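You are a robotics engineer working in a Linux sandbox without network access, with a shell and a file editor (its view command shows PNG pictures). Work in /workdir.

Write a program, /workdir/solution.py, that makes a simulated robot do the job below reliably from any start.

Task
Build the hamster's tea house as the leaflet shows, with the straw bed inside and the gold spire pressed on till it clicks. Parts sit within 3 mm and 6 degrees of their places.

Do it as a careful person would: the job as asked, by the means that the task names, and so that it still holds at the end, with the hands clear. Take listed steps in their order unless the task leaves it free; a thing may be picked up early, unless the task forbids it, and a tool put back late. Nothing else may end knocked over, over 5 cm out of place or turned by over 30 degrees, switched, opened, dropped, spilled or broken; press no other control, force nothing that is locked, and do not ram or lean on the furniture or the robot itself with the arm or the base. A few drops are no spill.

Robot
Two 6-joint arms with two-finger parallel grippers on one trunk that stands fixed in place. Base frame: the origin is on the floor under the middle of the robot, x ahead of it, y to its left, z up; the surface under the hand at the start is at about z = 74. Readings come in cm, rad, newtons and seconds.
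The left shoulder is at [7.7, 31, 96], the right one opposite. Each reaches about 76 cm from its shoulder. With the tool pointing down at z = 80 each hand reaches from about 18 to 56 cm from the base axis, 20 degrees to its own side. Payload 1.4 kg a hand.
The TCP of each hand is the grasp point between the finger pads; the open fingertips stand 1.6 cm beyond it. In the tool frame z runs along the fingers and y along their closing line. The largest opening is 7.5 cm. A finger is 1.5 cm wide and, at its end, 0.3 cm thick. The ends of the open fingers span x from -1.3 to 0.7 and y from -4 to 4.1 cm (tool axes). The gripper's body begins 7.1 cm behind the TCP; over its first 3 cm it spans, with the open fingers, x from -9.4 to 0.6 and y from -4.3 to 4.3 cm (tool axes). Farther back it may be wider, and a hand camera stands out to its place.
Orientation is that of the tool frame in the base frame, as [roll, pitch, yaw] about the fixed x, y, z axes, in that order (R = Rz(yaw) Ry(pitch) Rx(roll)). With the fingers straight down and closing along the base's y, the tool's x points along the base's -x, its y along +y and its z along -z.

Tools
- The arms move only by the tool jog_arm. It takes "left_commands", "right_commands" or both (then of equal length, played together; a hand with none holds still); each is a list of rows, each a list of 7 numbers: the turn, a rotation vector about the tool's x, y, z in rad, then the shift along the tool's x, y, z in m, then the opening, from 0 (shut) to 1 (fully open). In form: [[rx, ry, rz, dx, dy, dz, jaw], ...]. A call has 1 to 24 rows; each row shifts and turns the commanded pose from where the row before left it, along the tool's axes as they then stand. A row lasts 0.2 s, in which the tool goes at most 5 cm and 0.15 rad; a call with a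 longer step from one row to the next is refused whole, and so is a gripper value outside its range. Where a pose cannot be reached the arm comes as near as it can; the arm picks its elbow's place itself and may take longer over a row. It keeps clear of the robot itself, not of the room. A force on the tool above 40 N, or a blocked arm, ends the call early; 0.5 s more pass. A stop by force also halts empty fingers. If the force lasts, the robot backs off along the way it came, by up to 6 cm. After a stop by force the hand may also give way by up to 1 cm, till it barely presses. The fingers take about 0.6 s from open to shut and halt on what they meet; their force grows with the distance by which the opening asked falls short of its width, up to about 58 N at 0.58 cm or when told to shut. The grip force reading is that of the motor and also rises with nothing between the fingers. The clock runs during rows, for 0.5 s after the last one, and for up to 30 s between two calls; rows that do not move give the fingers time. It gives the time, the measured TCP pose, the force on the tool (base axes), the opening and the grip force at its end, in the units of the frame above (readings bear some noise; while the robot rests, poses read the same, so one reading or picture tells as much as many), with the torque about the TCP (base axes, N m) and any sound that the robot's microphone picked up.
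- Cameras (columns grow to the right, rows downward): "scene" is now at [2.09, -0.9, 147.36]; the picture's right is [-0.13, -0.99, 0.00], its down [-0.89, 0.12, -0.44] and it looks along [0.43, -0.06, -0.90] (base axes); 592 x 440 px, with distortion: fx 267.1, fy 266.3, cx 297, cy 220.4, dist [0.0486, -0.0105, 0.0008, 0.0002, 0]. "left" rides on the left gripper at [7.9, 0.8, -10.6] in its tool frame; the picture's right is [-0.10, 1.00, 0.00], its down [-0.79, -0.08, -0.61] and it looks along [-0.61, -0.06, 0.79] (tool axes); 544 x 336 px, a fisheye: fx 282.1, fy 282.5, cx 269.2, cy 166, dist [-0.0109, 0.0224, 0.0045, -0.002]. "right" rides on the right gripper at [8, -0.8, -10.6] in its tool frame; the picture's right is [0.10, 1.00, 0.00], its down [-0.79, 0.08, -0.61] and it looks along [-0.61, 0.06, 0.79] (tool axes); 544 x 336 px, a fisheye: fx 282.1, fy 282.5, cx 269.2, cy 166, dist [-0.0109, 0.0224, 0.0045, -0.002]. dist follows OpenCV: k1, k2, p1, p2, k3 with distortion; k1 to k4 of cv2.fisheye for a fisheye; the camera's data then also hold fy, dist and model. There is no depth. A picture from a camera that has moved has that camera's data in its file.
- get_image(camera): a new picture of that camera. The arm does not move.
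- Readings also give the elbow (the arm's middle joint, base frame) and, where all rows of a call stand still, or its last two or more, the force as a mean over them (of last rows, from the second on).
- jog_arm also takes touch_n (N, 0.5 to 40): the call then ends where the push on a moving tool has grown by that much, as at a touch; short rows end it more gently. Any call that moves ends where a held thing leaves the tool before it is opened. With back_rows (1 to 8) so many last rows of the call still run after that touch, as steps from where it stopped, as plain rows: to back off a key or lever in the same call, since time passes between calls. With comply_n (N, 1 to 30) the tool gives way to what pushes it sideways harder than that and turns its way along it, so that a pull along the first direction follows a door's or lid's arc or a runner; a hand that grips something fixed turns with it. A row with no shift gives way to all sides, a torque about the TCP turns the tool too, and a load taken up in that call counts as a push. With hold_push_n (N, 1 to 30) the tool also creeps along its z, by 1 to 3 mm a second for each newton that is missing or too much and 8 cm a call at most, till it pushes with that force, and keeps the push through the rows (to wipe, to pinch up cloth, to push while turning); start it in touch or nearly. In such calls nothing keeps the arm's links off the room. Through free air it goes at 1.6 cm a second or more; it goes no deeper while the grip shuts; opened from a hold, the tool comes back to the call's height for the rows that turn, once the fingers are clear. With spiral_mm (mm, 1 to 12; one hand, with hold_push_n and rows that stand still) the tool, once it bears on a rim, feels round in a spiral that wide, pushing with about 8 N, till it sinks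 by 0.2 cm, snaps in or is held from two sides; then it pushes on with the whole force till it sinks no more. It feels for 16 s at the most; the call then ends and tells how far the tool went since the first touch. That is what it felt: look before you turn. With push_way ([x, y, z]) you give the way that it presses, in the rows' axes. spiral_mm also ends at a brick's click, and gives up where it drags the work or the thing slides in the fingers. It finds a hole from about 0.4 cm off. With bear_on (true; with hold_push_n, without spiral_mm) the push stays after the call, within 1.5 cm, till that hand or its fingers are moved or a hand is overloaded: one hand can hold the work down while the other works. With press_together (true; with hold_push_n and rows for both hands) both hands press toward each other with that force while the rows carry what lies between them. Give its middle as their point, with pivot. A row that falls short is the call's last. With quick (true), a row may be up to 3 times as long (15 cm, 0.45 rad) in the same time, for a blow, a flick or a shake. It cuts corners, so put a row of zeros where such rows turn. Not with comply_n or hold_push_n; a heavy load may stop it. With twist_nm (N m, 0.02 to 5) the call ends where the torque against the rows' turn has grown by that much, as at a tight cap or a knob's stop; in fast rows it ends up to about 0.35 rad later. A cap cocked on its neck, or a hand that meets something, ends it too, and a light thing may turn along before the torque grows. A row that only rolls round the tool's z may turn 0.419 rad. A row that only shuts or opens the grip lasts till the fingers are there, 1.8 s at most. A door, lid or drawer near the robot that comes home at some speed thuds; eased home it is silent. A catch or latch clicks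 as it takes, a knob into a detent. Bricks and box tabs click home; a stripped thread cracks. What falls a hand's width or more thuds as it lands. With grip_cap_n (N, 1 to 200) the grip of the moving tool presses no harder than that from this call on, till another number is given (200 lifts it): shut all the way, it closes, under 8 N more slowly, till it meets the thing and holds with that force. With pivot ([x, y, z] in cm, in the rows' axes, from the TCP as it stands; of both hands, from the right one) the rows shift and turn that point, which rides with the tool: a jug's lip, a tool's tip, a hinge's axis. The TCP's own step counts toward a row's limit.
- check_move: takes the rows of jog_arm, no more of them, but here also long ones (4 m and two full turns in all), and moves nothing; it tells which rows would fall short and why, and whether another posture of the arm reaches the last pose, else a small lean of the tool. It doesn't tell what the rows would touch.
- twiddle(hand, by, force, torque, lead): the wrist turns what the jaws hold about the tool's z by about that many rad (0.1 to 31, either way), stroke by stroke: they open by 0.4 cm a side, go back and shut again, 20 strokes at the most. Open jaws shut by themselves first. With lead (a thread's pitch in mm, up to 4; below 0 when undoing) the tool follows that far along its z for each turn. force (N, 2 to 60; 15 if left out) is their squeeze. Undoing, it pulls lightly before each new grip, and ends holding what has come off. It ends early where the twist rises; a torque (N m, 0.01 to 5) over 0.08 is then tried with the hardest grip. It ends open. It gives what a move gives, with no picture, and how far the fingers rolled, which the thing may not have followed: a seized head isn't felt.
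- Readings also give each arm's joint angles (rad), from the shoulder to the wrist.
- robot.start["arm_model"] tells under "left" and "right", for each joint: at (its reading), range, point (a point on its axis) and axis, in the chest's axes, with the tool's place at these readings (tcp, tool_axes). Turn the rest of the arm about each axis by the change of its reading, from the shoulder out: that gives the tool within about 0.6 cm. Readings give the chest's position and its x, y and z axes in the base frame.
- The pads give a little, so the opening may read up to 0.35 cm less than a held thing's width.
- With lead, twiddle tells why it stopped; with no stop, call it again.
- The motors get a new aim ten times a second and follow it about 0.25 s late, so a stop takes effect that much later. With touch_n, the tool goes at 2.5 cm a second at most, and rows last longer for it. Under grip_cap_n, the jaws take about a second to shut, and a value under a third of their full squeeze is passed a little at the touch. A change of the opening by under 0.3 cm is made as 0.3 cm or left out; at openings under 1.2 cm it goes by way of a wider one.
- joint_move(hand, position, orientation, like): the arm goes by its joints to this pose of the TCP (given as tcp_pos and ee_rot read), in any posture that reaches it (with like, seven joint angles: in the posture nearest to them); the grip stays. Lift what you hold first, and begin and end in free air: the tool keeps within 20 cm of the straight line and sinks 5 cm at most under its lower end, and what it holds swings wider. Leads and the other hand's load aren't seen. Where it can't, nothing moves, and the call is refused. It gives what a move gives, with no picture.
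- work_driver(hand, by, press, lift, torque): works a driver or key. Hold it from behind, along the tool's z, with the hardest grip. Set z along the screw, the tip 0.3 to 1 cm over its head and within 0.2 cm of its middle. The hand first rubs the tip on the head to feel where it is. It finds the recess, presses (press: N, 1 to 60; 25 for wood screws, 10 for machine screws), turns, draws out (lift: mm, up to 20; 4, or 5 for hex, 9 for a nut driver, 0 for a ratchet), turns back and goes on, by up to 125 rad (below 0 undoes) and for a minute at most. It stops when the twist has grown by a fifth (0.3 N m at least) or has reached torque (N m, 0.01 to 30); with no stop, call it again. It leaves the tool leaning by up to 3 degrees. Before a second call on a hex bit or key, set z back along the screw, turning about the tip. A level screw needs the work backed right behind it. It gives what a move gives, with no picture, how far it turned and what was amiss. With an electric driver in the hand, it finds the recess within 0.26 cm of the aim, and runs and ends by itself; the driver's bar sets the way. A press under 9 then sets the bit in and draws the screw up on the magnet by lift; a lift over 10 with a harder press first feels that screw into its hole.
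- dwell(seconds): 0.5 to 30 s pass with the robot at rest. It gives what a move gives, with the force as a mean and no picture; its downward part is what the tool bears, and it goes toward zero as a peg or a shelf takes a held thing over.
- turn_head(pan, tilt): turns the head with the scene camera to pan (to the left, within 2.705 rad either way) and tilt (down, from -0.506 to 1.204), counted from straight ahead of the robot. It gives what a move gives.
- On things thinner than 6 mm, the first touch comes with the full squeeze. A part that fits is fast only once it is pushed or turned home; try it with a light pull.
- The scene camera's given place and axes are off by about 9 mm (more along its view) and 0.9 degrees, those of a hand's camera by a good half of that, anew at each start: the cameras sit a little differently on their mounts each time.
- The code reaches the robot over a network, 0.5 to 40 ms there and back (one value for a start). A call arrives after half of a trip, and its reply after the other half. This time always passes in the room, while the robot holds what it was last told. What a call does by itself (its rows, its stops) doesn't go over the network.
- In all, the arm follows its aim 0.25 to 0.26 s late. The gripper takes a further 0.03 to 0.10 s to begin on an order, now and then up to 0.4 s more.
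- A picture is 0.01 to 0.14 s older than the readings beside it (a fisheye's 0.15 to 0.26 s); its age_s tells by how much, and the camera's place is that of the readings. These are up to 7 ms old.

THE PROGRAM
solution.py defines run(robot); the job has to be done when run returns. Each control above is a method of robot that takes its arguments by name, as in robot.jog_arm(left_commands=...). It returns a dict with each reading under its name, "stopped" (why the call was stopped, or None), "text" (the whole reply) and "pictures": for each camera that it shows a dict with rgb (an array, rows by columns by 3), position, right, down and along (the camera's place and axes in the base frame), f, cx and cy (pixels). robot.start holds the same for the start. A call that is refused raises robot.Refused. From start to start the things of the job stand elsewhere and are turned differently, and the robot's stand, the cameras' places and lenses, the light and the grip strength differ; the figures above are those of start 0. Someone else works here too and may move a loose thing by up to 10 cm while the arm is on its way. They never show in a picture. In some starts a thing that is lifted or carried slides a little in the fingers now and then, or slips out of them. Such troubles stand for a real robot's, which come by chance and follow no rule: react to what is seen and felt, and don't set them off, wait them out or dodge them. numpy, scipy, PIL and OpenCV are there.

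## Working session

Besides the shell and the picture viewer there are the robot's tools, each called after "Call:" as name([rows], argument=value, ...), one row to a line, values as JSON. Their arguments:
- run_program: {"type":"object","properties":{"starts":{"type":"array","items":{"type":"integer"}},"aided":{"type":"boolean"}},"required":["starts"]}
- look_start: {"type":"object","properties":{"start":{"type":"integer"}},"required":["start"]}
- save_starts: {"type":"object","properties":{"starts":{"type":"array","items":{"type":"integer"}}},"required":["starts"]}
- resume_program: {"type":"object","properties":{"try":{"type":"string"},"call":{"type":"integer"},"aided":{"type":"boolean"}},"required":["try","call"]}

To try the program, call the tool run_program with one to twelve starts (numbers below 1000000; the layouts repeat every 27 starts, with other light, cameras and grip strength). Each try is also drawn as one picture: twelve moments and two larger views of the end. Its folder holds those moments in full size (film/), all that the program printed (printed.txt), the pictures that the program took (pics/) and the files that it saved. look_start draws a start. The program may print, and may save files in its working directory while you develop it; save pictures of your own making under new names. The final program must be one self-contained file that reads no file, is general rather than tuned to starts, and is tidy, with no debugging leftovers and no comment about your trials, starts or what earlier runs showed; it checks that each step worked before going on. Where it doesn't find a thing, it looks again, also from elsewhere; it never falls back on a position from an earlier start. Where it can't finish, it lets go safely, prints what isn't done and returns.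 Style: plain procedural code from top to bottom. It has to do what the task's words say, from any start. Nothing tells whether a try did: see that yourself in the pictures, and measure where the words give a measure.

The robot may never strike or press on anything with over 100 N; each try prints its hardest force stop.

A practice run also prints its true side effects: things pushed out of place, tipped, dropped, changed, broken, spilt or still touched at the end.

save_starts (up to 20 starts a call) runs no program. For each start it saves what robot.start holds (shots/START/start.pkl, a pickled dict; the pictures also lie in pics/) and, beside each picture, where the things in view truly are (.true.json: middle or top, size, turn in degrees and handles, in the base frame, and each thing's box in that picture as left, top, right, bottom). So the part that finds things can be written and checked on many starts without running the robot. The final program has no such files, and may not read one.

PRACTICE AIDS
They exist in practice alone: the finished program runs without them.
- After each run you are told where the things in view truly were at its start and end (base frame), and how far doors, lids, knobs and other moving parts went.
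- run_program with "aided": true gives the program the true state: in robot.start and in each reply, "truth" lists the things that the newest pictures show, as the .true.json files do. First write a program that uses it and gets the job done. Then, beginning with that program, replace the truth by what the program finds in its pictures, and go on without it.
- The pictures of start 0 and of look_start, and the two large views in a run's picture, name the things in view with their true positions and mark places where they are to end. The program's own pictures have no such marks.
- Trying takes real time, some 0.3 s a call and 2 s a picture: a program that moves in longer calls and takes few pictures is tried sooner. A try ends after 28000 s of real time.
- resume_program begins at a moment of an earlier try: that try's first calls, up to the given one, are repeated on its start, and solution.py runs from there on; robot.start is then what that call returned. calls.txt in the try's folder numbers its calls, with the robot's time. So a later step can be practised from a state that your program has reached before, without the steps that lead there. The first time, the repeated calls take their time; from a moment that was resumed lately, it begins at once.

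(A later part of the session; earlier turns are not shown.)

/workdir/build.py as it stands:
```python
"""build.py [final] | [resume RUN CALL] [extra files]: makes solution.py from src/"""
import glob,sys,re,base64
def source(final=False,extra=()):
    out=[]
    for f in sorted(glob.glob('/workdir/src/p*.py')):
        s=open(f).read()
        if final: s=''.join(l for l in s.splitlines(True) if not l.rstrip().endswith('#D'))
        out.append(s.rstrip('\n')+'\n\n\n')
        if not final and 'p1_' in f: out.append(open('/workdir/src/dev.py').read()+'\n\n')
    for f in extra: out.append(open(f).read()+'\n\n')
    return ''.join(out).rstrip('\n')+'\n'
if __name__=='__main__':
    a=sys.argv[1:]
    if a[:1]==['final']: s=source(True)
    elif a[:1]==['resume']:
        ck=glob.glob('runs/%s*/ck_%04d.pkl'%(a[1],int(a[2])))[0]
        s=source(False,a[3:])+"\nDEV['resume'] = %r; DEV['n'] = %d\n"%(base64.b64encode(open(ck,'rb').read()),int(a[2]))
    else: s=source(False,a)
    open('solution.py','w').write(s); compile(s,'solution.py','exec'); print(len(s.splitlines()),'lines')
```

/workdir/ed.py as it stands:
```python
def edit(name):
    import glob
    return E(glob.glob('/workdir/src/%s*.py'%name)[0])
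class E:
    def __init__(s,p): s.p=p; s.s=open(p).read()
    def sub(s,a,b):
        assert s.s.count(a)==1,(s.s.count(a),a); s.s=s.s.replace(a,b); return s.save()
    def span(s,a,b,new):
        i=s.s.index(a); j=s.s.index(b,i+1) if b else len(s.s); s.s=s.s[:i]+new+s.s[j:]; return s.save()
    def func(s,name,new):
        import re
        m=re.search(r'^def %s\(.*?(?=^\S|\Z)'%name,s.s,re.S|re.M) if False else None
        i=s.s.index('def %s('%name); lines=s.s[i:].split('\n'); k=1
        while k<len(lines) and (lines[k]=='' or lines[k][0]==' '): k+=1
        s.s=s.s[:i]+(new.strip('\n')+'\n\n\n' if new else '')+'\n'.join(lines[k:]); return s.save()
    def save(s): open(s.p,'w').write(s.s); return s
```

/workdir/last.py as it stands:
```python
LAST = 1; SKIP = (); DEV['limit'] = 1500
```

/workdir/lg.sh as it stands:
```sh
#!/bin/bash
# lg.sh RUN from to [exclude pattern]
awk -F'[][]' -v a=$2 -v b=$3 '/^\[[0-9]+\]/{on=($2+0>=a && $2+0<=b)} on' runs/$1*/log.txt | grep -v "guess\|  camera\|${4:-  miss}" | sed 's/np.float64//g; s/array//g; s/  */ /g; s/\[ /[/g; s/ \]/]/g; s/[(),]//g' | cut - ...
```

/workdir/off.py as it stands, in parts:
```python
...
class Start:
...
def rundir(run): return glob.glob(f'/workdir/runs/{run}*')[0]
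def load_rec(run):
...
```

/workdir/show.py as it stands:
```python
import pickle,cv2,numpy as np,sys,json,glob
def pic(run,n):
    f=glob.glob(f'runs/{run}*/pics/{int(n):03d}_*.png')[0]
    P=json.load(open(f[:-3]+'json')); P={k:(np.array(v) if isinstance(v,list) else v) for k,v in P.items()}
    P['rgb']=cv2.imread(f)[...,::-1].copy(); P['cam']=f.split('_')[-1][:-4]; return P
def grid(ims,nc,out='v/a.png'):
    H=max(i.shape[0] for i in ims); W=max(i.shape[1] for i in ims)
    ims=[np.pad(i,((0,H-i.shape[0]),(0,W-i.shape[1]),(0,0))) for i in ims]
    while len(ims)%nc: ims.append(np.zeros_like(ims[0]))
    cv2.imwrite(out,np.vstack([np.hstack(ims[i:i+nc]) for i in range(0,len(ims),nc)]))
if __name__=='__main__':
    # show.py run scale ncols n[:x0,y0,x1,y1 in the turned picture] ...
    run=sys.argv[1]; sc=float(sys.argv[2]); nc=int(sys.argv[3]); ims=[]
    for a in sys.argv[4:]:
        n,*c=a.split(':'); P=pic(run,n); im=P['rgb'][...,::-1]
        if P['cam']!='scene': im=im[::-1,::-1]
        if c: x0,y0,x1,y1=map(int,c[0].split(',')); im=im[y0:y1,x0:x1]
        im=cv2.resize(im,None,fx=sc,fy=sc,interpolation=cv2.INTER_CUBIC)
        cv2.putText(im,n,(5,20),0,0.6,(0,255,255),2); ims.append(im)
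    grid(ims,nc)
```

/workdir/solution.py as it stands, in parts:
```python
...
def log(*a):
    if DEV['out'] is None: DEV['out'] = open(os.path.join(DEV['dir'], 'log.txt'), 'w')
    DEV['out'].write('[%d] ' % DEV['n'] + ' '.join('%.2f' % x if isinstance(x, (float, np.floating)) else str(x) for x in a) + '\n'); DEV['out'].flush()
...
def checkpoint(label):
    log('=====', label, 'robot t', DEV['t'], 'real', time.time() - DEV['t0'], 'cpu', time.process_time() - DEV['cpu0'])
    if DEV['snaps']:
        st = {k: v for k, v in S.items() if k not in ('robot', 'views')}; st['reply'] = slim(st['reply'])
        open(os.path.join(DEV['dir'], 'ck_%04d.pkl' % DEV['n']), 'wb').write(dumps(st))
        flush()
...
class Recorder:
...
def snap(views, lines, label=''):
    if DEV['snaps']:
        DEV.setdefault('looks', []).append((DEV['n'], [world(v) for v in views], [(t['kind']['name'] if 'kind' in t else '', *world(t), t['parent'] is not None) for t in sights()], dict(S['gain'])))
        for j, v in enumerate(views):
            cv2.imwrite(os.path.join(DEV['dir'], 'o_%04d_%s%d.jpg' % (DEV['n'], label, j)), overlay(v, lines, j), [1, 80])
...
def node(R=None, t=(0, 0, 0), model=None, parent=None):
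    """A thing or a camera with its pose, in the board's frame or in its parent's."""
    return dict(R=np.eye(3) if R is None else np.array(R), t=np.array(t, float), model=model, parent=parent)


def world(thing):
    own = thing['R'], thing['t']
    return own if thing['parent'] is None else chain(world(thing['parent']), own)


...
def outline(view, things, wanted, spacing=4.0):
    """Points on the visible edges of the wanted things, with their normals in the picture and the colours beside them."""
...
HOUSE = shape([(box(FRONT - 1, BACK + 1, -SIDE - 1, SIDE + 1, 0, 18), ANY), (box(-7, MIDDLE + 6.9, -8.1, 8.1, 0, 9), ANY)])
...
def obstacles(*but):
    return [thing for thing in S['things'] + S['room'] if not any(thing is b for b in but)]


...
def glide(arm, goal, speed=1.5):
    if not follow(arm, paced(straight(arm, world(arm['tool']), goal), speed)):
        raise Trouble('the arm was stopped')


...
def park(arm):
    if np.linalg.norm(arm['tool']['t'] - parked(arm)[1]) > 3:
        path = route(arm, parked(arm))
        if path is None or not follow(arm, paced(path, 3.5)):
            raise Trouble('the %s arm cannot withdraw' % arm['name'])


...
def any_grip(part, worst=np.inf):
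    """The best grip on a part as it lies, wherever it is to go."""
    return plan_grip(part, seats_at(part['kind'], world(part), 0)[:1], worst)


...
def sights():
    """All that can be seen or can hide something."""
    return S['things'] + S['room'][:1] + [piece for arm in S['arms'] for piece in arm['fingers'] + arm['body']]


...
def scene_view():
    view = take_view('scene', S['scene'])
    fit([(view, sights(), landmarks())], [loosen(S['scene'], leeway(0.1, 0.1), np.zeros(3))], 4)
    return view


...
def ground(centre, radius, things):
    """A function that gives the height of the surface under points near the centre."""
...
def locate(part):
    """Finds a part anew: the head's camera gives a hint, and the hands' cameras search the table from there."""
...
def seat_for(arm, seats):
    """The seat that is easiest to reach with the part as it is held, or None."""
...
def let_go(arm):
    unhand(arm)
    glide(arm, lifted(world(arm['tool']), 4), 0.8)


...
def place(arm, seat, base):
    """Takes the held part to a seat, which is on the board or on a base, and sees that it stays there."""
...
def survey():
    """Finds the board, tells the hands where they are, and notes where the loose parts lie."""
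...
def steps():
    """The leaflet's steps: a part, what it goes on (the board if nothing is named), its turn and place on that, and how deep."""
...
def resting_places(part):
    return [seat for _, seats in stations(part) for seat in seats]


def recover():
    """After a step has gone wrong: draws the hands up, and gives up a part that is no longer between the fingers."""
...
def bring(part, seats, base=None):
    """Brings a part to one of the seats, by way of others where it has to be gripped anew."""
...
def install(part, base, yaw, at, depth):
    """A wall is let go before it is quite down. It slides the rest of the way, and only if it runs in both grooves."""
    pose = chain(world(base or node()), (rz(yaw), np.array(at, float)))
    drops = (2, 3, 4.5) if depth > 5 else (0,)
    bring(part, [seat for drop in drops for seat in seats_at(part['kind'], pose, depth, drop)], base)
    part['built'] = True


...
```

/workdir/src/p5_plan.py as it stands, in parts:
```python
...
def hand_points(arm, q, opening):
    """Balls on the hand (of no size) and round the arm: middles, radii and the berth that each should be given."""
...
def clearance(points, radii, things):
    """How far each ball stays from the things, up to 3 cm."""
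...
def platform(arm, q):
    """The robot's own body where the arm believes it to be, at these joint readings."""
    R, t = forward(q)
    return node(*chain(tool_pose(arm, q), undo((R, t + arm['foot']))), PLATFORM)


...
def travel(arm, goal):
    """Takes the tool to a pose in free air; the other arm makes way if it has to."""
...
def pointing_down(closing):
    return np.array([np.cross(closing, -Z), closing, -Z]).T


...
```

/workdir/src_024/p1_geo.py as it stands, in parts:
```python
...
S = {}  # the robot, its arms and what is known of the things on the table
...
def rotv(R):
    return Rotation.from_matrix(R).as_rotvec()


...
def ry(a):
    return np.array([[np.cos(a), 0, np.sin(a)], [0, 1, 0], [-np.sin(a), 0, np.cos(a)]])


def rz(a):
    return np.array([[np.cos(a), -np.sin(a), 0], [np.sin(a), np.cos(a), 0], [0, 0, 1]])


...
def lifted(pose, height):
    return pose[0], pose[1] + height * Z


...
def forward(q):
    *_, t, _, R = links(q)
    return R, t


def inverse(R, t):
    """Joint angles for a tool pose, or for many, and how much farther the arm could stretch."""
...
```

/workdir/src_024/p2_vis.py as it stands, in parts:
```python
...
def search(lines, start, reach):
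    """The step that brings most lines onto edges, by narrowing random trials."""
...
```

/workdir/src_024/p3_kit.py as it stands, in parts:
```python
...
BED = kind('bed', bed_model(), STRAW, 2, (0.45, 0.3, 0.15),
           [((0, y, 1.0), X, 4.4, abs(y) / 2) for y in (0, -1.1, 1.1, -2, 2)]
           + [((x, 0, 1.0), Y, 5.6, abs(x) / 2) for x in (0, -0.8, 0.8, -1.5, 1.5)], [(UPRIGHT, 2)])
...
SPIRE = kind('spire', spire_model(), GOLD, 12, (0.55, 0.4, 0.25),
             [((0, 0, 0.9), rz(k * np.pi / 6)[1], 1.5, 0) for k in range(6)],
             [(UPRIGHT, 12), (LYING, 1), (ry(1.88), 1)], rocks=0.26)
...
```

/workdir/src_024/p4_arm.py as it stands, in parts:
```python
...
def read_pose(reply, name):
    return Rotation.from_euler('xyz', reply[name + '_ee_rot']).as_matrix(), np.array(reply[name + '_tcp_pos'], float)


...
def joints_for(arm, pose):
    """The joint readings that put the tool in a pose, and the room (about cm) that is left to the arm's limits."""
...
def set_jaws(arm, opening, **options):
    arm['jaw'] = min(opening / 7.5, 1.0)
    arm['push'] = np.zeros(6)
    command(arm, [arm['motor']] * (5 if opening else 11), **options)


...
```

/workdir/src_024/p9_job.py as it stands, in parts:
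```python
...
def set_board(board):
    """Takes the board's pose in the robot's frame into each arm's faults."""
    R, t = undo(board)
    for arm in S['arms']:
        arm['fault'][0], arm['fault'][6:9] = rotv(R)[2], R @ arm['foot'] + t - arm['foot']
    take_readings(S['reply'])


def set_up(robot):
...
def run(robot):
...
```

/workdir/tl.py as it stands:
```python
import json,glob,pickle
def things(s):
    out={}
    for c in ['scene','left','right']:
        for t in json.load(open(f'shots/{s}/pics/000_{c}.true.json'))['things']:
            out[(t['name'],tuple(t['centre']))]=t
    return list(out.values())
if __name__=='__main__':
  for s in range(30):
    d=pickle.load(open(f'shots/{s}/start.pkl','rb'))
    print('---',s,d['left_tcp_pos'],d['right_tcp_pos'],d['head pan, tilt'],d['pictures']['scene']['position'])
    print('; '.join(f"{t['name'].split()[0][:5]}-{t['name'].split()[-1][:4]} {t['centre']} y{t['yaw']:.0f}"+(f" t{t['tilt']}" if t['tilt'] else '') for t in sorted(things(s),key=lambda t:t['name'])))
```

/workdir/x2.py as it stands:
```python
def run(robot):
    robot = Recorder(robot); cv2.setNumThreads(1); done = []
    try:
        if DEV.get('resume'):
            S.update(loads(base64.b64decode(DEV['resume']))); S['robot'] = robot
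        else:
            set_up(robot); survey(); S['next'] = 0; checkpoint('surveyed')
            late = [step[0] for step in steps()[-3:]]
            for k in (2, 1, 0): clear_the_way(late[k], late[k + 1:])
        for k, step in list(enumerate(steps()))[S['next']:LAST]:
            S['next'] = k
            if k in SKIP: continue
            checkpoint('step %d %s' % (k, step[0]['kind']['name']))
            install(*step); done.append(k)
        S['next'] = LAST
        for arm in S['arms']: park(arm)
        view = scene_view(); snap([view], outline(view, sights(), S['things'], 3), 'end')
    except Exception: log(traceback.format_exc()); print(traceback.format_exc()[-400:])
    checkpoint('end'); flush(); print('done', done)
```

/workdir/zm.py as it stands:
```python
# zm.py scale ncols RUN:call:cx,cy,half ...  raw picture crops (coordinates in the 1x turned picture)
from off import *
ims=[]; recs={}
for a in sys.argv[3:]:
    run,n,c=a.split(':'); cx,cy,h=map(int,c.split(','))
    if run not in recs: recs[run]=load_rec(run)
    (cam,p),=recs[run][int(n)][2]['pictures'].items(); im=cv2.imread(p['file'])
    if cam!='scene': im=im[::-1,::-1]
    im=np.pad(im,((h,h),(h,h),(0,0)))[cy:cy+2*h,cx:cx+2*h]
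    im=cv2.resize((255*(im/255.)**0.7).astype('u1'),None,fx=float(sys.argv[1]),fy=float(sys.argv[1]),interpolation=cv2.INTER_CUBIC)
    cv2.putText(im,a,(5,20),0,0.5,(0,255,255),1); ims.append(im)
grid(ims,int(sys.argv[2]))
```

```bash
cd /workdir && ./lg.sh 025_start73 356 375 'miss \|widen\|follow' 120; grep -n "get_image" runs/025_start73/calls.txt | awk -F: '$1>=285 && $1<=382' | cut -c1-40 | tr '\n' ' '; python3 - <<'EOF'
from off import *
rec=load_rec('025_start73'); ns=[n for n in rec if 355<=n<=380 and rec[n][0]=='get_image']; print(ns)
import subprocess; subprocess.run(['python3','zm.py','2','5']+['025_start73:%d:272,190,65'%n for n in ns])
EOF
```

```text
[358] astride [-0.09 -0.05 0.04 -0.01 -0.02 0.01] [1.0 0.4 -2.0]
[360] drawn [0.11 -0.04 0.03 -0.01 -0.03 0.01] [0.0 -0.3 -0.2]
[361] drawn [0.11 -0.04 0.03 -0.01 -0.03 0.01] [0.0 -0.3 -0.2]
[363] drawn [0.34 -0.06 0.03 -0.02 -0.04 0.01] [-0.5 -0.7 -0.2]
[365] drawn [0.48 -0.09 0.03 -0.02 -0.05 0.01] [-0.2 -1.0 -0.3]
[367] drawn [0.74 -0.08 0.02 -0.02 -0.06 0.01] [-0.3 0.6 -0.3]
[369] drawn [0.97 -0.15 0.01 -0.02 -0.07 0.01] [0.8 0.7 0.4]
[374] look ['right' 0.88 [0.12 0.22 0.12 0.39 -0.33 0.13]]
[374] part spire 0.54 [-0.24 2.42 0.02 -0.49 0.05 3.46] t [-17.45 -5.01 -0.61] r [-79.2 84.7 57.2]
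[374] find spire 0.49 t [-17.44 -4.97 -0.6] r [-80.7 83.8 58.3]
[374] plan right 1.37 open 2.70 lean 4.18 t [-17.41 -4.21 0.41] r [-122.7 127.5 4.5] to t [-9.13 10.87 0.74] r [-35.2 84
291:291 375.7 s get_image 296:296 379.4 s get_image 301:301 383.2 s get_image 306:306 386.9 s get_image 311:311 390.6 s get_image 316:316 394.4 s get_image 317:317 394.4 s get_image 321:321 399.2 s get_image 323:323 406.6 s get_image 328:328 415.1 s get_image 333:333 427.9 s get_image 336:336 432.1 s get_image 359:359 452.8 s get_image 361:361 453.7 s get_image 362:362 453.8 s get_image 364:364 454.7 s get_image 366:366 455.8 s get_image 368:368 456.7 s get_image 370:370 457.7 s get_image 374:374 462.5 s get_image 379:379 473.9 s get_image 381:381 480.1 s get_image [359, 361, 362, 364, 366, 368, 370, 374, 379]
```

View /workdir/v/a.png

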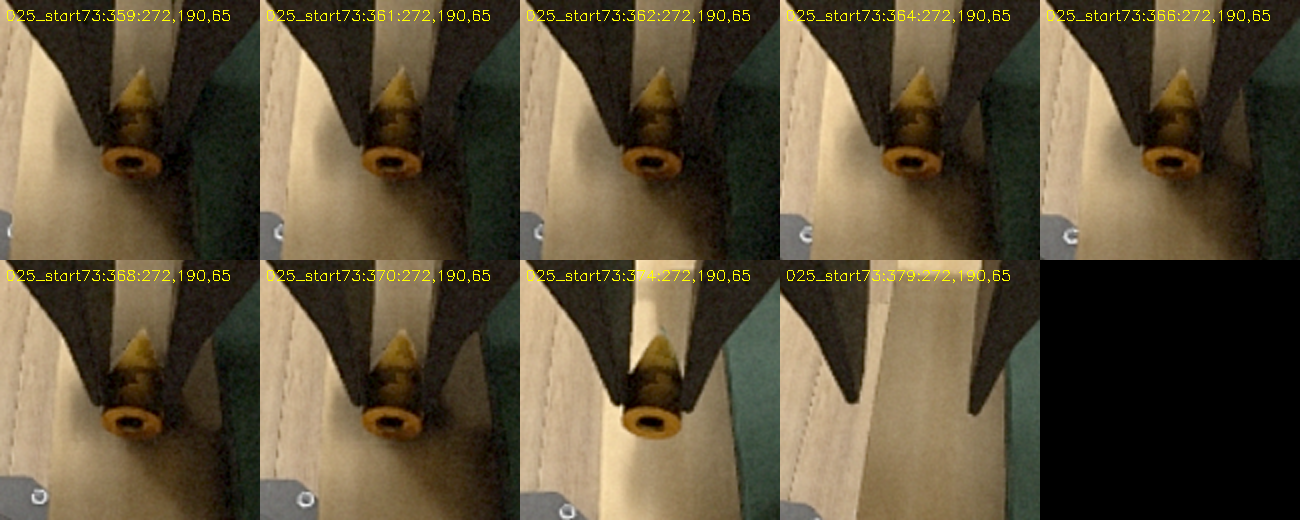

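```bash
cd /workdir && python3 - <<'EOF'
from ed import edit
e=edit('p5')
e.sub("for opening in (1.4, 1.1, 0.7):","for opening in (1.1, 0.7):")
e.sub("least = 0.5 if part['kind'] is BED else 0.7 if opening > 1 else 0.1","least = 0.5 if part['kind'] is BED else 2 if opening > 1 else 0.1")
e.sub("    for slack in (2.2, 1.2, 0.8):","    for slack in (2.2, 1.2, 0.8) + (0.45,) * (part['model'] is SPIRE['model']):")
EOF
cat > x6.py <<'EOF'
def run(robot):
    import re
    set_up(robot); out = []
    arm = S['arms'][0]
    R0, t0 = read_pose(robot.start, 'left')
    first = True
    for y in (20, 0):
      for z in (76.5, 80.5):
        for yaw in (0, 180, 30, -30, 150, 210, 60, -60, 90, -90):
            for lean in (0, 0.25, 0.45, 0.65):
              for jaw in (0.05, 1.0) if (y, z) == (20, 76.5) else (0.05,):
                R = ry(lean) @ pointing_down(rz(np.radians(yaw))[0])
                poses = [(R, np.array([31, y, z]))] + [(R, np.array([x, y, z])) for x in np.arange(29, 15, -0.7)]
                q0 = inverse(R0, t0 - arm['foot'])[0]; q1 = inverse(poses[0][0], poses[0][1] - arm['foot'])[0]
                mid = [forward(q0 + (q1 - q0) * k) for k in (0.33, 0.66)]
                poses = [(a, b + arm['foot']) for a, b in mid] + poses
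                rows, (Ra, ta) = [], (R0, t0)
                for Rb, tb in poses:
                    rows.append([*rotv(Ra.T @ Rb).tolist(), *((tb - ta) @ Ra / 100).tolist(), jaw]); Ra, ta = Rb, tb
                try: r = robot.check_move(left_commands=rows[:24]); text = r['text']
                except robot.Refused as e: text = 'REFUSED ' + str(e)
                if first: print(text[:1500]); first = False
                out.append((y, z, yaw, lean, jaw, poses[:24], text))
    pickle.dump(out, open('probe.pkl', 'wb'))
EOF
python3 build.py x6.py
```

```text
2103 lines
```

Call:
run_program(starts=[60])

```text
start 60: the program ran to its end; ended at 7 s after 200 calls; force stops 0; side effects: none; picture: runs/026_start60/film.png
truly, at the start (base frame, cm): straw bed block middle [21.8, 23.3, 76.1], turned 127.0 degrees; grooved corner post middle [49.1, 9.0, 80.3], turned -90.0 degrees; grooved corner post middle [49.1, 14.8, 80.3], turned -90.0 degrees; grooved corner post middle [49.1, 20.6, 80.3], turned -90.0 degrees; grooved corner post middle [49.1, 26.4, 80.3], turned -90.0 degrees; paper-paned wall middle [42.5, 21.0, 79.2], turned -90.0 degrees; round-window wall middle [29.1, 13.5, 79.2], turned -90.0 degrees; round-window wall middle [29.1, 24.5, 79.2], turned -90.0 degrees; doorway wall middle [36.5, 12.5, 79.2], turned -90.0 degrees; wide lower roof middle [43.5, -29.0, 77.1], turned -90.0 degrees; red upper storey middle [43.1, -45.0, 77.5], turned -49.0 degrees; pointed top roof middle [26.5, -22.9, 78.2], turned 10.0 degrees; veranda railing middle [34.8, -41.5, 77.5], turned -90.0 degrees; veranda railing middle [29.3, -41.5, 77.5], turned -90.0 degrees; gold roof spire middle [53.8, -33.6, 74.6], turned -144.0 degrees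; tea house floor middle [37.3, -9.0, 76.4], turned -90.0 degrees
truly, at the end (base frame, cm): straw bed block middle [21.8, 23.3, 76.1], turned 127.0 degrees; grooved corner post middle [49.1, 9.0, 80.3], turned -90.0 degrees; grooved corner post middle [49.1, 14.8, 80.3], turned -90.0 degrees; grooved corner post middle [49.1, 20.6, 80.3], turned -90.0 degrees; grooved corner post middle [49.1, 26.4, 80.3], turned -90.0 degrees; paper-paned wall middle [42.5, 21.0, 79.2], turned -90.0 degrees; round-window wall middle [29.1, 13.5, 79.2], turned -90.0 degrees; round-window wall middle [29.1, 24.5, 79.2], turned -90.0 degrees; doorway wall middle [36.5, 12.5, 79.2], turned -90.0 degrees; wide lower roof middle [43.5, -29.0, 77.1], turned -90.0 degrees; red upper storey middle [43.1, -45.0, 77.5], turned -49.0 degrees; pointed top roof middle [26.5, -22.9, 78.2], turned 10.0 degrees; veranda railing middle [34.8, -41.5, 77.5], turned -90.0 degrees; veranda railing middle [29.3, -41.5, 77.5], turned -90.0 degrees; gold roof spire middle [53.8, -33.6, 74.6], turned -144.0 degrees; tea house floor middle [37.3, -9.0, 76.4], turned -90.0 degrees
left hand would fall short: row 14, 15, 16, 17, 18, 19, 20, 21, 22, 23 (row 14: the arm would meet the robot's body; short by 0.8 cm and 0.0 rad; no clear posture reaches the last pose from here)
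```

```bash
cd /workdir && cat > t20.py <<'EOF'
from off import *
import re
set_up(Start(6)); arm=S['arms'][0]; set_board((np.eye(3),np.zeros(3)))
out=pickle.load(open(rundir('026')+'/probe.pkl','rb')); tab={}
for y,z,yaw,lean,jaw,poses,text in out:
    m=re.search(r'row (\d+): ([^;]*); short by ([\d.]+)',text)
    if not m: s='  ok      '
    else:
        k=int(m.group(1))-1; x=poses[k][1][0]+float(m.group(3)); why='B' if 'body' in m.group(2) else m.group(2)[:1]
        lim=None
        for xx in np.arange(31,14,-0.1):
            q=joints_for(arm,(poses[-1][0],np.array([xx,y,z])))[0]
            a,b,d=hand_points(arm,q,7.5*jaw)
            if clearance(a,b+d,[platform(arm,q)]).min()<0: break
        s='%s%5.1f%+5.1f'%(why,poses[k][1][0],poses[k][1][0]-xx) if k>2 else ' early     '
    tab.setdefault((y,z,jaw,yaw),[]).append(s)
for k,v in sorted(tab.items(),key=lambda kv:kv[0][:3]): print(k,' | '.join(v))
print(set(re.search(r'row (\d+): ([^;]*)',o[-1]).group(2) for o in out if 'row' in o[-1]))
EOF
python3 t20.py; sed -n 1,100p src/p1_geo.py
```

```text
(0, 76.5, 0.05, 0) B 22.0 -0.7 | B 20.6 -0.2 | B 19.2 -0.1 |  early     
(0, 76.5, 0.05, 180)  early      |  early      |  early      |  early     
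(0, 76.5, 0.05, 30) B 25.5 -1.2 | B 24.1 -0.7 | B 22.7 -0.3 | B 19.9 -1.1
(0, 76.5, 0.05, -30) B 21.3 -2.7 | B 19.9 -1.1 | B 19.2 +0.1 |  early     
(0, 76.5, 0.05, 150)  early      |  early      |  early      |  early     
(0, 76.5, 0.05, 210) B 21.3 -4.1 | B 19.9 -2.5 | B 19.2 -0.7 | B 18.5 -0.7
(0, 76.5, 0.05, 60) B 26.9 -1.7 | B 25.5 -1.1 | B 23.4 -1.2 | B 20.6 -1.9
(0, 76.5, 0.05, -60) B 19.2 -8.3 | B 18.5 -5.9 | B 17.8 -4.0 |  early     
(0, 76.5, 0.05, 90)  early      |  early      |  early      |  early     
(0, 76.5, 0.05, -90) B 16.4-12.6 | B 15.7-10.2 |   ok       |  early     
(0, 80.5, 0.05, 0) t 28.3 +5.6 | t 23.4 +2.6 | t 26.2 +6.9 |  early     
(0, 80.5, 0.05, 180)  early      |  early      |  early      |  early     
(0, 80.5, 0.05, 30) t 29.0 +2.3 | t 25.5 +0.7 | B 20.6 -2.4 |  early     
(0, 80.5, 0.05, -30) t 25.5 +1.5 | B 19.9 -1.1 | B 19.9 +0.8 |  early     
(0, 80.5, 0.05, 150)  early      |  early      |  early      |  early     
(0, 80.5, 0.05, 210) B 21.3 -4.1 | B 19.9 -2.5 | B 19.9 +0.0 | B 19.9 +0.7
(0, 80.5, 0.05, 60) B 26.9 -1.7 | B 22.0 -4.6 | B 20.6 -4.0 | B 19.2 -3.3
(0, 80.5, 0.05, -60) B 19.2 -8.3 | B 18.5 -5.9 | B 19.2 -2.6 |  early     
(0, 80.5, 0.05, 90)  early      |  early      |  early      |  early     
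(0, 80.5, 0.05, -90) B 16.4-12.6 | B 17.1 -8.8 | B 17.1 -1.9 |  early     
(20, 76.5, 0.05, 0) B 22.0 -0.7 | B 20.6 -0.2 | B 19.2 -0.1 | B 19.2 +0.1
(20, 76.5, 0.05, 180) B 22.0 -0.7 | B 20.6 -0.2 | B 19.2 -0.1 | B 19.2 +0.1
(20, 76.5, 0.05, 30) B 25.5 -1.2 | B 24.1 -0.7 | B 22.7 -0.3 | B 19.9 -1.1
(20, 76.5, 0.05, -30) B 21.3 -2.7 | B 19.9 -1.1 | B 19.2 +0.1 | B 18.5 -0.7
(20, 76.5, 0.05, 150)  early      |  early      |  early      |  early     
(20, 76.5, 0.05, 210) B 21.3 -4.1 | B 19.9 -2.5 | B 19.2 -0.7 | B 18.5 -0.7
(20, 76.5, 0.05, 60)  early      |  early      |  early      |  early     
(20, 76.5, 0.05, -60) B 19.2 -8.3 | B 18.5 -5.9 | B 17.8 -4.0 | B 17.1 -2.2
(20, 76.5, 0.05, 90)  early      |  early      |  early      |  early     
(20, 76.5, 0.05, -90) B 17.8-11.2 | B 15.7-10.2 |   ok       |   ok      
(20, 76.5, 1.0, 0) B 22.0 -2.6 | B 20.6 -2.6 | B 19.2 -2.9 | B 19.2 -2.7
(20, 76.5, 1.0, 180) B 22.0 -2.6 | B 20.6 -2.6 | B 19.2 -2.9 | B 19.2 -2.7
(20, 76.5, 1.0, 30) B 25.5 -1.8 | B 24.1 -1.7 | B 22.7 -1.7 | B 19.9 -2.7
(20, 76.5, 1.0, -30) B 21.3 -2.8 | B 19.9 -2.5 | B 19.2 -2.6 | B 18.5 -3.2
(20, 76.5, 1.0, 150)  early      |  early      |  early      |  early     
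(20, 76.5, 1.0, 210) B 21.3 -4.1 | B 19.9 -2.5 | B 19.2 -2.6 | B 18.5 -3.2
(20, 76.5, 1.0, 60)  early      |  early      |  early      |  early     
(20, 76.5, 1.0, -60) B 19.2 -8.3 | B 18.5 -5.9 | B 17.8 -4.0 | B 17.1 -3.6
(20, 76.5, 1.0, 90)  early      |  early      |  early      |  early     
(20, 76.5, 1.0, -90) B 17.8-11.2 | B 15.7-10.2 |   ok       |   ok      
(20, 80.5, 0.05, 0) B 22.0 -0.7 | B 20.6 -0.2 | B 19.9 +0.6 | B 19.9 +0.8
(20, 80.5, 0.05, 180) B 22.0 -0.7 | B 20.6 -0.2 | B 19.9 +0.6 | B 19.9 +0.8
(20, 80.5, 0.05, 30) B 25.5 -1.2 | B 22.0 -2.8 | B 20.6 -2.4 | B 19.9 -1.1
(20, 80.5, 0.05, -30) B 21.3 -2.7 | B 19.9 -1.1 | B 19.9 +0.8 | B 19.9 +0.7
(20, 80.5, 0.05, 150)  early      |  early      |  early      |  early     
(20, 80.5, 0.05, 210) B 21.3 -4.1 | B 19.9 -2.5 | B 19.9 +0.0 | B 19.9 +0.7
(20, 80.5, 0.05, 60)  early      |  early      |  early      |  early     
(20, 80.5, 0.05, -60) B 19.2 -8.3 | B 18.5 -5.9 | B 19.2 -2.6 | B 18.5 -0.8
(20, 80.5, 0.05, 90)  early      |  early      |  early      |  early     
(20, 80.5, 0.05, -90) B 16.4-12.6 | B 16.4 -9.5 | B 17.1 -1.9 | B 17.1 -2.1
"""Builds the hamster's tea house.

Lengths are in cm. The board's frame has its origin on the mat under the middle of the house's floor, x away from
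the robot and z up. Cameras and parts are located by fitting the edges of the kit's solids to the pictures.
"""
import cv2
import numpy as np
from scipy.ndimage import gaussian_filter1d
from scipy.spatial import ConvexHull
from scipy.spatial.distance import cdist
from scipy.spatial.transform import Rotation

X, Y, Z = np.eye(3)
DOWN = np.diag([-1.0, 1, -1])
S = {}  # the robot, its arms and what is known of the things on the table


# ---------------------------------------------------------------- turns and the arms' geometry

def rotm(turn):
    angle = np.linalg.norm(turn) + 1e-12
    x, y, z = np.asarray(turn) / angle
    cross = np.array([[0, -z, y], [z, 0, -x], [-y, x, 0]])
    return np.eye(3) + np.sin(angle) * cross + (1 - np.cos(angle)) * cross @ cross


def rotv(R):
    return Rotation.from_matrix(R).as_rotvec()


def rx(a):
    return np.array([[1, 0, 0], [0, np.cos(a), -np.sin(a)], [0, np.sin(a), np.cos(a)]])


def ry(a):
    return np.array([[np.cos(a), 0, np.sin(a)], [0, 1, 0], [-np.sin(a), 0, np.cos(a)]])


def rz(a):
    return np.array([[np.cos(a), -np.sin(a), 0], [np.sin(a), np.cos(a), 0], [0, 0, 1]])


def unit(vector):
    return vector / (np.linalg.norm(vector) + 1e-12)


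def degrees_between(a, b):
    return np.degrees(np.arccos(np.clip(unit(a) @ unit(b), -1, 1)))


def chain(outer, inner):
    """The pose (R, t) that is `inner` in the frame of `outer`."""
    return outer[0] @ inner[0], inner[1] @ outer[0].T + outer[1]


def undo(pose):
    return pose[0].T, -pose[0].T @ pose[1]


def lifted(pose, height):
    return pose[0], pose[1] + height * Z


UPPER, FORE, CRANK, WRIST, TIP = 26.4, np.hypot(24.5, 6), np.arctan2(6, 24.5), 7.4, np.array([4.4, 0, 16.63])
Q_LOW = np.array([-2.5, -1.5, 0.45, -1.53, -1.5, -2.05])
Q_HIGH = np.array([2.5, 2.05, 3.0, 1.53, 1.5, 2.05])


def links(q):
    """Shoulder, elbow, the two wrist joints and the TCP from the arm's foot, with the wrist's and the tool's axes."""
    pan = rz(q[0])
    shoulder = 2 * pan[:, 0]
    elbow = shoulder + UPPER * pan @ ry(q[1])[:, 2]
    pitch_joint = elbow + FORE * pan @ ry(q[1] + q[2] - CRANK)[:, 2]
    wrist = pan @ ry(q[1] + q[2] + q[3] - np.pi)
    yaw_joint = pitch_joint - WRIST * wrist[:, 2]
    R = wrist @ rx(q[4]) @ rz(q[5]) @ DOWN
    return shoulder, elbow, pitch_joint, yaw_joint, yaw_joint + R @ TIP, wrist, R


def forward(q):
    *_, t, _, R = links(q)
    return R, t


def inverse(R, t):
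    """Joint angles for a tool pose, or for many, and how much farther the arm could stretch."""
    x, y, z = (t - R @ TIP).T
    pan, turn = np.arctan2(y, x), (R @ DOWN).T
    ahead, aside = np.cos(pan) * turn[:, 0] + np.sin(pan) * turn[:, 1], np.cos(pan) * turn[:, 1] - np.sin(pan) * turn[:, 0]
    pitch = np.arctan2(ahead[2], turn[2, 2])
    out, up = np.hypot(x, y) - 2 + WRIST * np.sin(pitch), z + WRIST * np.cos(pitch)
    span = np.hypot(out, up)
    elbow = np.arccos(np.clip((span ** 2 - UPPER ** 2 - FORE ** 2) / (2 * UPPER * FORE), -1, 1))
    lean = np.arctan2(out, up) - np.arctan2(FORE * np.sin(elbow), UPPER + FORE * np.cos(elbow))
    q = [pan, lean, elbow + CRANK, pitch + np.pi - lean - elbow - CRANK,
         -np.arcsin(np.clip(aside[2], -1, 1)), np.arctan2(aside[0], aside[1])]
    return np.array(q).T, UPPER + FORE - span

Traceback (most recent call last):
  File "/workdir/t20.py", line 18, in <module>
    print(set(re.search(r'row (\d+): ([^;]*)',o[-1]).group(2) for o in out if 'row' in o[-1]))
          ~~~^^^^^^^^^^^^^^^^^^^^^^^^^^^^^^^^^^^^^^^^^^^^^^^^^^^^^^^^^^^^^^^^^^^^^^^^^^^^^^^^
  File "/workdir/t20.py", line 18, in <genexpr>
    print(set(re.search(r'row (\d+): ([^;]*)',o[-1]).group(2) for o in out if 'row' in o[-1]))
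              ^^^^^^^^^^^^^^^^^^^^^^^^^^^^^^^^^^^^^^^^^^^^
AttributeError: 'NoneType' object has no attribute 'group'
```

```bash
cd /workdir && python3 - <<'EOF'
from ed import edit
e=edit('p7')
e.sub("""        travel(arm, lifted(planned, 4))
        set_jaws(arm, plan['opening'])
""","""        set_jaws(arm, plan['opening'])
        travel(arm, lifted(planned, 4))
""")
EOF
python3 build.py x2.py last.py
```

```text
2101 lines
```

Call:
run_program(starts=[60,87,73,91])

```text
start 60: the program ran to its end; ended at 402 s after 290 calls; force stops 0; side effects: none; picture: runs/027_start60/film.png
truly, at the start (base frame, cm): straw bed block middle [21.8, 23.3, 76.1], turned 127.0 degrees; grooved corner post middle [49.1, 9.0, 80.3], turned -90.0 degrees; grooved corner post middle [49.1, 14.8, 80.3], turned -90.0 degrees; grooved corner post middle [49.1, 20.6, 80.3], turned -90.0 degrees; grooved corner post middle [49.1, 26.4, 80.3], turned -90.0 degrees; paper-paned wall middle [42.5, 21.0, 79.2], turned -90.0 degrees; round-window wall middle [29.1, 13.5, 79.2], turned -90.0 degrees; round-window wall middle [29.1, 24.5, 79.2], turned -90.0 degrees; doorway wall middle [36.5, 12.5, 79.2], turned -90.0 degrees; wide lower roof middle [43.5, -29.0, 77.1], turned -90.0 degrees; red upper storey middle [43.1, -45.0, 77.5], turned -49.0 degrees; pointed top roof middle [26.5, -22.9, 78.2], turned 10.0 degrees; veranda railing middle [34.8, -41.5, 77.5], turned -90.0 degrees; veranda railing middle [29.3, -41.5, 77.5], turned -90.0 degrees; gold roof spire middle [53.8, -33.6, 74.6], turned -144.0 degrees; tea house floor middle [37.3, -9.0, 76.4], turned -90.0 degrees
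truly, at the end (base frame, cm): straw bed block middle [38.7, -9.0, 77.5], turned -90.0 degrees; grooved corner post middle [49.1, 9.0, 80.3], turned -90.0 degrees; grooved corner post middle [49.1, 14.8, 80.3], turned -90.0 degrees; grooved corner post middle [49.1, 20.6, 80.3], turned -90.0 degrees; grooved corner post middle [49.1, 26.4, 80.3], turned -90.0 degrees; paper-paned wall middle [42.5, 21.0, 79.2], turned -90.0 degrees; round-window wall middle [29.1, 13.5, 79.2], turned -90.0 degrees; round-window wall middle [29.1, 24.4, 79.3], turned -90.0 degrees; doorway wall middle [36.5, 12.5, 79.2], turned -90.0 degrees; wide lower roof middle [43.5, -29.0, 77.1], turned -90.0 degrees; red upper storey middle [43.1, -45.0, 77.5], turned -49.0 degrees; pointed top roof middle [26.5, -22.9, 78.2], turned 10.0 degrees; veranda railing middle [34.8, -41.5, 77.5], turned -90.0 degrees; veranda railing middle [29.3, -41.5, 77.5], turned -90.0 degrees; gold roof spire middle [53.8, -33.6, 74.6], turned -144.0 degrees; tea house floor middle [37.3, -9.0, 76.4], turned -90.0 degrees
done [0]

start 87: the program ran to its end; ended at 372 s after 255 calls; force stops 0; side effects: none; picture: runs/027_start87/film.png
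truly, at the start (base frame, cm): straw bed block middle [21.8, 23.3, 76.1], turned 127.0 degrees; grooved corner post middle [49.1, 9.0, 80.3], turned -90.0 degrees; grooved corner post middle [49.1, 14.8, 80.3], turned -90.0 degrees; grooved corner post middle [49.1, 20.6, 80.3], turned -90.0 degrees; grooved corner post middle [49.1, 26.4, 80.3], turned -90.0 degrees; paper-paned wall middle [42.5, 21.0, 79.2], turned -90.0 degrees; round-window wall middle [29.1, 13.5, 79.2], turned -90.0 degrees; round-window wall middle [29.1, 24.5, 79.2], turned -90.0 degrees; doorway wall middle [36.5, 12.5, 79.2], turned -90.0 degrees; wide lower roof middle [43.5, -29.0, 77.1], turned -90.0 degrees; red upper storey middle [43.1, -45.0, 77.5], turned -48.0 degrees; pointed top roof middle [26.5, -22.9, 78.2], turned 10.0 degrees; veranda railing middle [34.8, -41.5, 77.5], turned -90.0 degrees; veranda railing middle [29.3, -41.5, 77.5], turned -90.0 degrees; gold roof spire middle [53.8, -33.6, 74.6], turned -144.0 degrees; tea house floor middle [37.3, -9.0, 76.4], turned -90.0 degrees
truly, at the end (base frame, cm): straw bed block middle [38.8, -8.9, 77.5], turned -90.0 degrees; grooved corner post middle [49.1, 9.0, 80.3], turned -90.0 degrees; grooved corner post middle [49.1, 14.8, 80.3], turned -90.0 degrees; grooved corner post middle [49.1, 20.6, 80.3], turned -90.0 degrees; grooved corner post middle [49.1, 26.4, 80.3], turned -90.0 degrees; paper-paned wall middle [42.5, 21.0, 79.2], turned -90.0 degrees; round-window wall middle [29.1, 13.5, 79.2], turned -90.0 degrees; round-window wall middle [29.1, 24.2, 79.2], turned -90.0 degrees; doorway wall middle [36.5, 12.5, 79.2], turned -90.0 degrees; wide lower roof middle [43.5, -29.0, 77.1], turned -90.0 degrees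; red upper storey middle [43.1, -45.0, 77.5], turned -48.0 degrees; pointed top roof middle [26.5, -22.9, 78.2], turned 10.0 degrees; veranda railing middle [34.8, -41.5, 77.5], turned -90.0 degrees; veranda railing middle [29.3, -41.5, 77.5], turned -90.0 degrees; gold roof spire middle [53.8, -33.6, 74.6], turned -144.0 degrees; tea house floor middle [37.3, -9.0, 76.4], turned -90.0 degrees
done [0]

start 73: the program ran to its end; ended at 418 s after 259 calls; force stops 0; side effects: none; picture: runs/027_start73/film.png
truly, at the start (base frame, cm): straw bed block middle [60.5, -10.0, 76.3], turned -90.0 degrees; grooved corner post middle [59.1, 14.0, 80.3], turned -90.0 degrees; grooved corner post middle [59.1, 19.8, 80.3], turned -90.0 degrees; grooved corner post middle [59.1, 25.6, 80.3], turned -90.0 degrees; grooved corner post middle [59.1, 31.4, 80.3], turned -90.0 degrees; paper-paned wall middle [52.5, 26.0, 79.2], turned -90.0 degrees; round-window wall middle [39.1, 18.5, 79.2], turned -90.0 degrees; round-window wall middle [39.1, 29.5, 79.2], turned -90.0 degrees; doorway wall middle [46.5, 17.5, 79.2], turned -90.0 degrees; wide lower roof middle [53.5, -24.0, 77.1], turned -90.0 degrees; red upper storey middle [58.8, -37.5, 77.5], turned -94.0 degrees; pointed top roof middle [37.1, -17.6, 78.2], turned 171.0 degrees; veranda railing middle [44.8, -36.5, 77.5], turned -90.0 degrees; veranda railing middle [39.3, -36.5, 77.5], turned -90.0 degrees; gold roof spire middle [31.5, -9.8, 74.6], turned -6.0 degrees; tea house floor middle [47.3, -4.0, 76.4], turned -90.0 degrees
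truly, at the end (base frame, cm): straw bed block middle [48.7, -4.1, 77.5], turned -90.0 degrees; grooved corner post middle [59.1, 14.0, 80.3], turned -90.0 degrees; grooved corner post middle [59.1, 19.8, 80.3], turned -90.0 degrees; grooved corner post middle [59.1, 25.6, 80.3], turned -90.0 degrees; grooved corner post middle [59.1, 31.4, 80.3], turned -90.0 degrees; paper-paned wall middle [52.5, 26.0, 79.2], turned -90.0 degrees; round-window wall middle [39.1, 18.5, 79.2], turned -90.0 degrees; round-window wall middle [39.1, 29.5, 79.2], turned -90.0 degrees; doorway wall middle [46.5, 17.5, 79.2], turned -90.0 degrees; wide lower roof middle [53.5, -24.0, 77.1], turned -90.0 degrees; red upper storey middle [58.8, -37.5, 77.5], turned -94.0 degrees; pointed top roof middle [37.1, -17.6, 78.2], turned 171.0 degrees; veranda railing middle [44.8, -36.5, 77.5], turned -90.0 degrees; veranda railing middle [39.3, -36.5, 77.5], turned -90.0 degrees; gold roof spire middle [35.1, -0.3, 76.4], turned 45.0 degrees
done [0]

start 91: the program ran to its end; ended at 349 s after 256 calls; force stops 0; side effects: none; picture: runs/027_start91/film.png
truly, at the start (base frame, cm): straw bed block middle [28.5, 16.5, 76.3], turned -63.0 degrees; grooved corner post middle [54.1, 24.0, 80.3], turned -90.0 degrees; grooved corner post middle [54.1, 29.8, 80.3], turned -90.0 degrees; grooved corner post middle [54.1, 35.6, 80.3], turned -90.0 degrees; grooved corner post middle [54.1, 41.4, 80.3], turned -90.0 degrees; paper-paned wall middle [47.5, 36.0, 79.2], turned -90.0 degrees; round-window wall middle [34.1, 28.5, 79.2], turned -90.0 degrees; round-window wall middle [34.1, 39.5, 79.2], turned -90.0 degrees; doorway wall middle [41.5, 27.5, 79.2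], turned -90.0 degrees; wide lower roof middle [48.5, -14.0, 77.1], turned -90.0 degrees; red upper storey middle [47.2, -34.0, 77.2], turned -25.0 degrees; pointed top roof middle [33.8, -10.5, 78.2], turned -90.0 degrees; veranda railing middle [39.8, -26.5, 77.5], turned -90.0 degrees; veranda railing middle [34.3, -26.5, 77.5], turned -90.0 degrees; gold roof spire middle [26.1, -1.6, 74.7], turned -85.0 degrees
truly, at the end (base frame, cm): straw bed block middle [43.7, 6.0, 77.5], turned -90.0 degrees; grooved corner post middle [54.1, 24.0, 80.3], turned -90.0 degrees; grooved corner post middle [54.1, 29.8, 80.3], turned -90.0 degrees; grooved corner post middle [54.1, 35.6, 80.3], turned -90.0 degrees; grooved corner post middle [54.1, 41.4, 80.3], turned -90.0 degrees; paper-paned wall middle [47.5, 36.0, 79.2], turned -90.0 degrees; round-window wall middle [34.1, 28.5, 79.2], turned -90.0 degrees; round-window wall middle [34.1, 39.5, 79.2], turned -90.0 degrees; doorway wall middle [41.5, 27.5, 79.2], turned -90.0 degrees; wide lower roof middle [48.5, -14.0, 77.1], turned -90.0 degrees; red upper storey middle [47.2, -34.0, 77.2], turned -25.0 degrees; pointed top roof middle [33.8, -10.5, 78.2], turned -90.0 degrees; veranda railing middle [39.8, -26.5, 77.5], turned -90.0 degrees; veranda railing middle [34.3, -26.5, 77.5], turned -90.0 degrees; gold roof spire middle [30.4, -2.1, 76.4], turned -133.0 degrees
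done [0]
```

```bash
cd /workdir && python3 - <<'EOF'
from ed import edit
e=edit('p9')
e.func('clear_the_way','''def lay_down(arm):
    """Lets go of a part safely: in a holder or on a free spot if one can be reached, else on what lies under it."""
    part = arm['held']
    seat = seat_for(arm, resting_places(part))
    try:
        if seat is not None:
            place(arm, seat, None)
    except Trouble:
        recover()
    if arm['held'] is not None:
        R, t = world(part)
        points = part['kind']['skin'] @ R.T + t
        air = (points[:, 2] - ground(t, 2 * part['kind']['radius'], obstacles(part))(points)).min()
        glide(arm, lifted(world(arm['tool']), 0.2 - air), 0.8)
        let_go(arm)


def empty_hands():
    for arm in S['arms']:
        if arm['held'] is not None:
            lay_down(arm)


def clear_the_way(part, later):
    """Moves a loose part to a free place now, if the house, the mat or the later parts will be in the way of gripping it."""
    try:
        if part['lost'] or part['kind'] is SPIRE:
            locate(part)
        things, S['things'] = S['things'], S['things'][:2] + [node(model=HOUSE)] + later
        hemmed_in = any_grip(part, 16) is None
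        S['things'] = things
        log('hemmed in', part['kind']['name'], hemmed_in)  #D
        if hemmed_in and resting_places(part):
            bring(part, resting_places(part))
    except Trouble as trouble:
        print('Left for later:', trouble)
        recover()
        empty_hands()
''')
e.func('run','''def withdraw():
    """Leaves both hands empty and clear of the work."""
    for action in (recover, empty_hands, lambda: park(S['arms'][0]), lambda: park(S['arms'][1])):
        try:
            action()
        except (Trouble, S['robot'].Refused) as trouble:
            print('While withdrawing:', trouble)


def run(robot):
    robot = Recorder(robot)  #D
    cv2.setNumThreads(1)
    set_up(robot)
    try:
        survey()
        checkpoint('surveyed')  #D
        late = [step[0] for step in steps()[-3:]]
        for k in (2, 1, 0):
            clear_the_way(late[k], late[k + 1:])
        for step in steps():
            S['next'] = sum(step[0]['built'] for step in steps()); checkpoint('step %d %s' % (S['next'], step[0]['kind']['name']))  #D
            install(*step)
        print('The tea house is built.')
    except (Trouble, robot.Refused) as trouble:
        log(traceback.format_exc())  #D
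        print('Stopped: %s. Not in place: %s.' % (trouble, ', '.join(step[0]['kind']['name'] for step in steps() if not step[0]['built'])))
    withdraw()
    view = scene_view(); snap([view], outline(view, sights(), S['things'], 3), 'end'); checkpoint('end')  #D
''')
EOF
echo "DEV['limit'] = 12000" > lim.py; python3 build.py lim.py; python3 -m pyflakes solution.py 2>/dev/null | head; cp -r src src_028
```

```text
2127 lines
```

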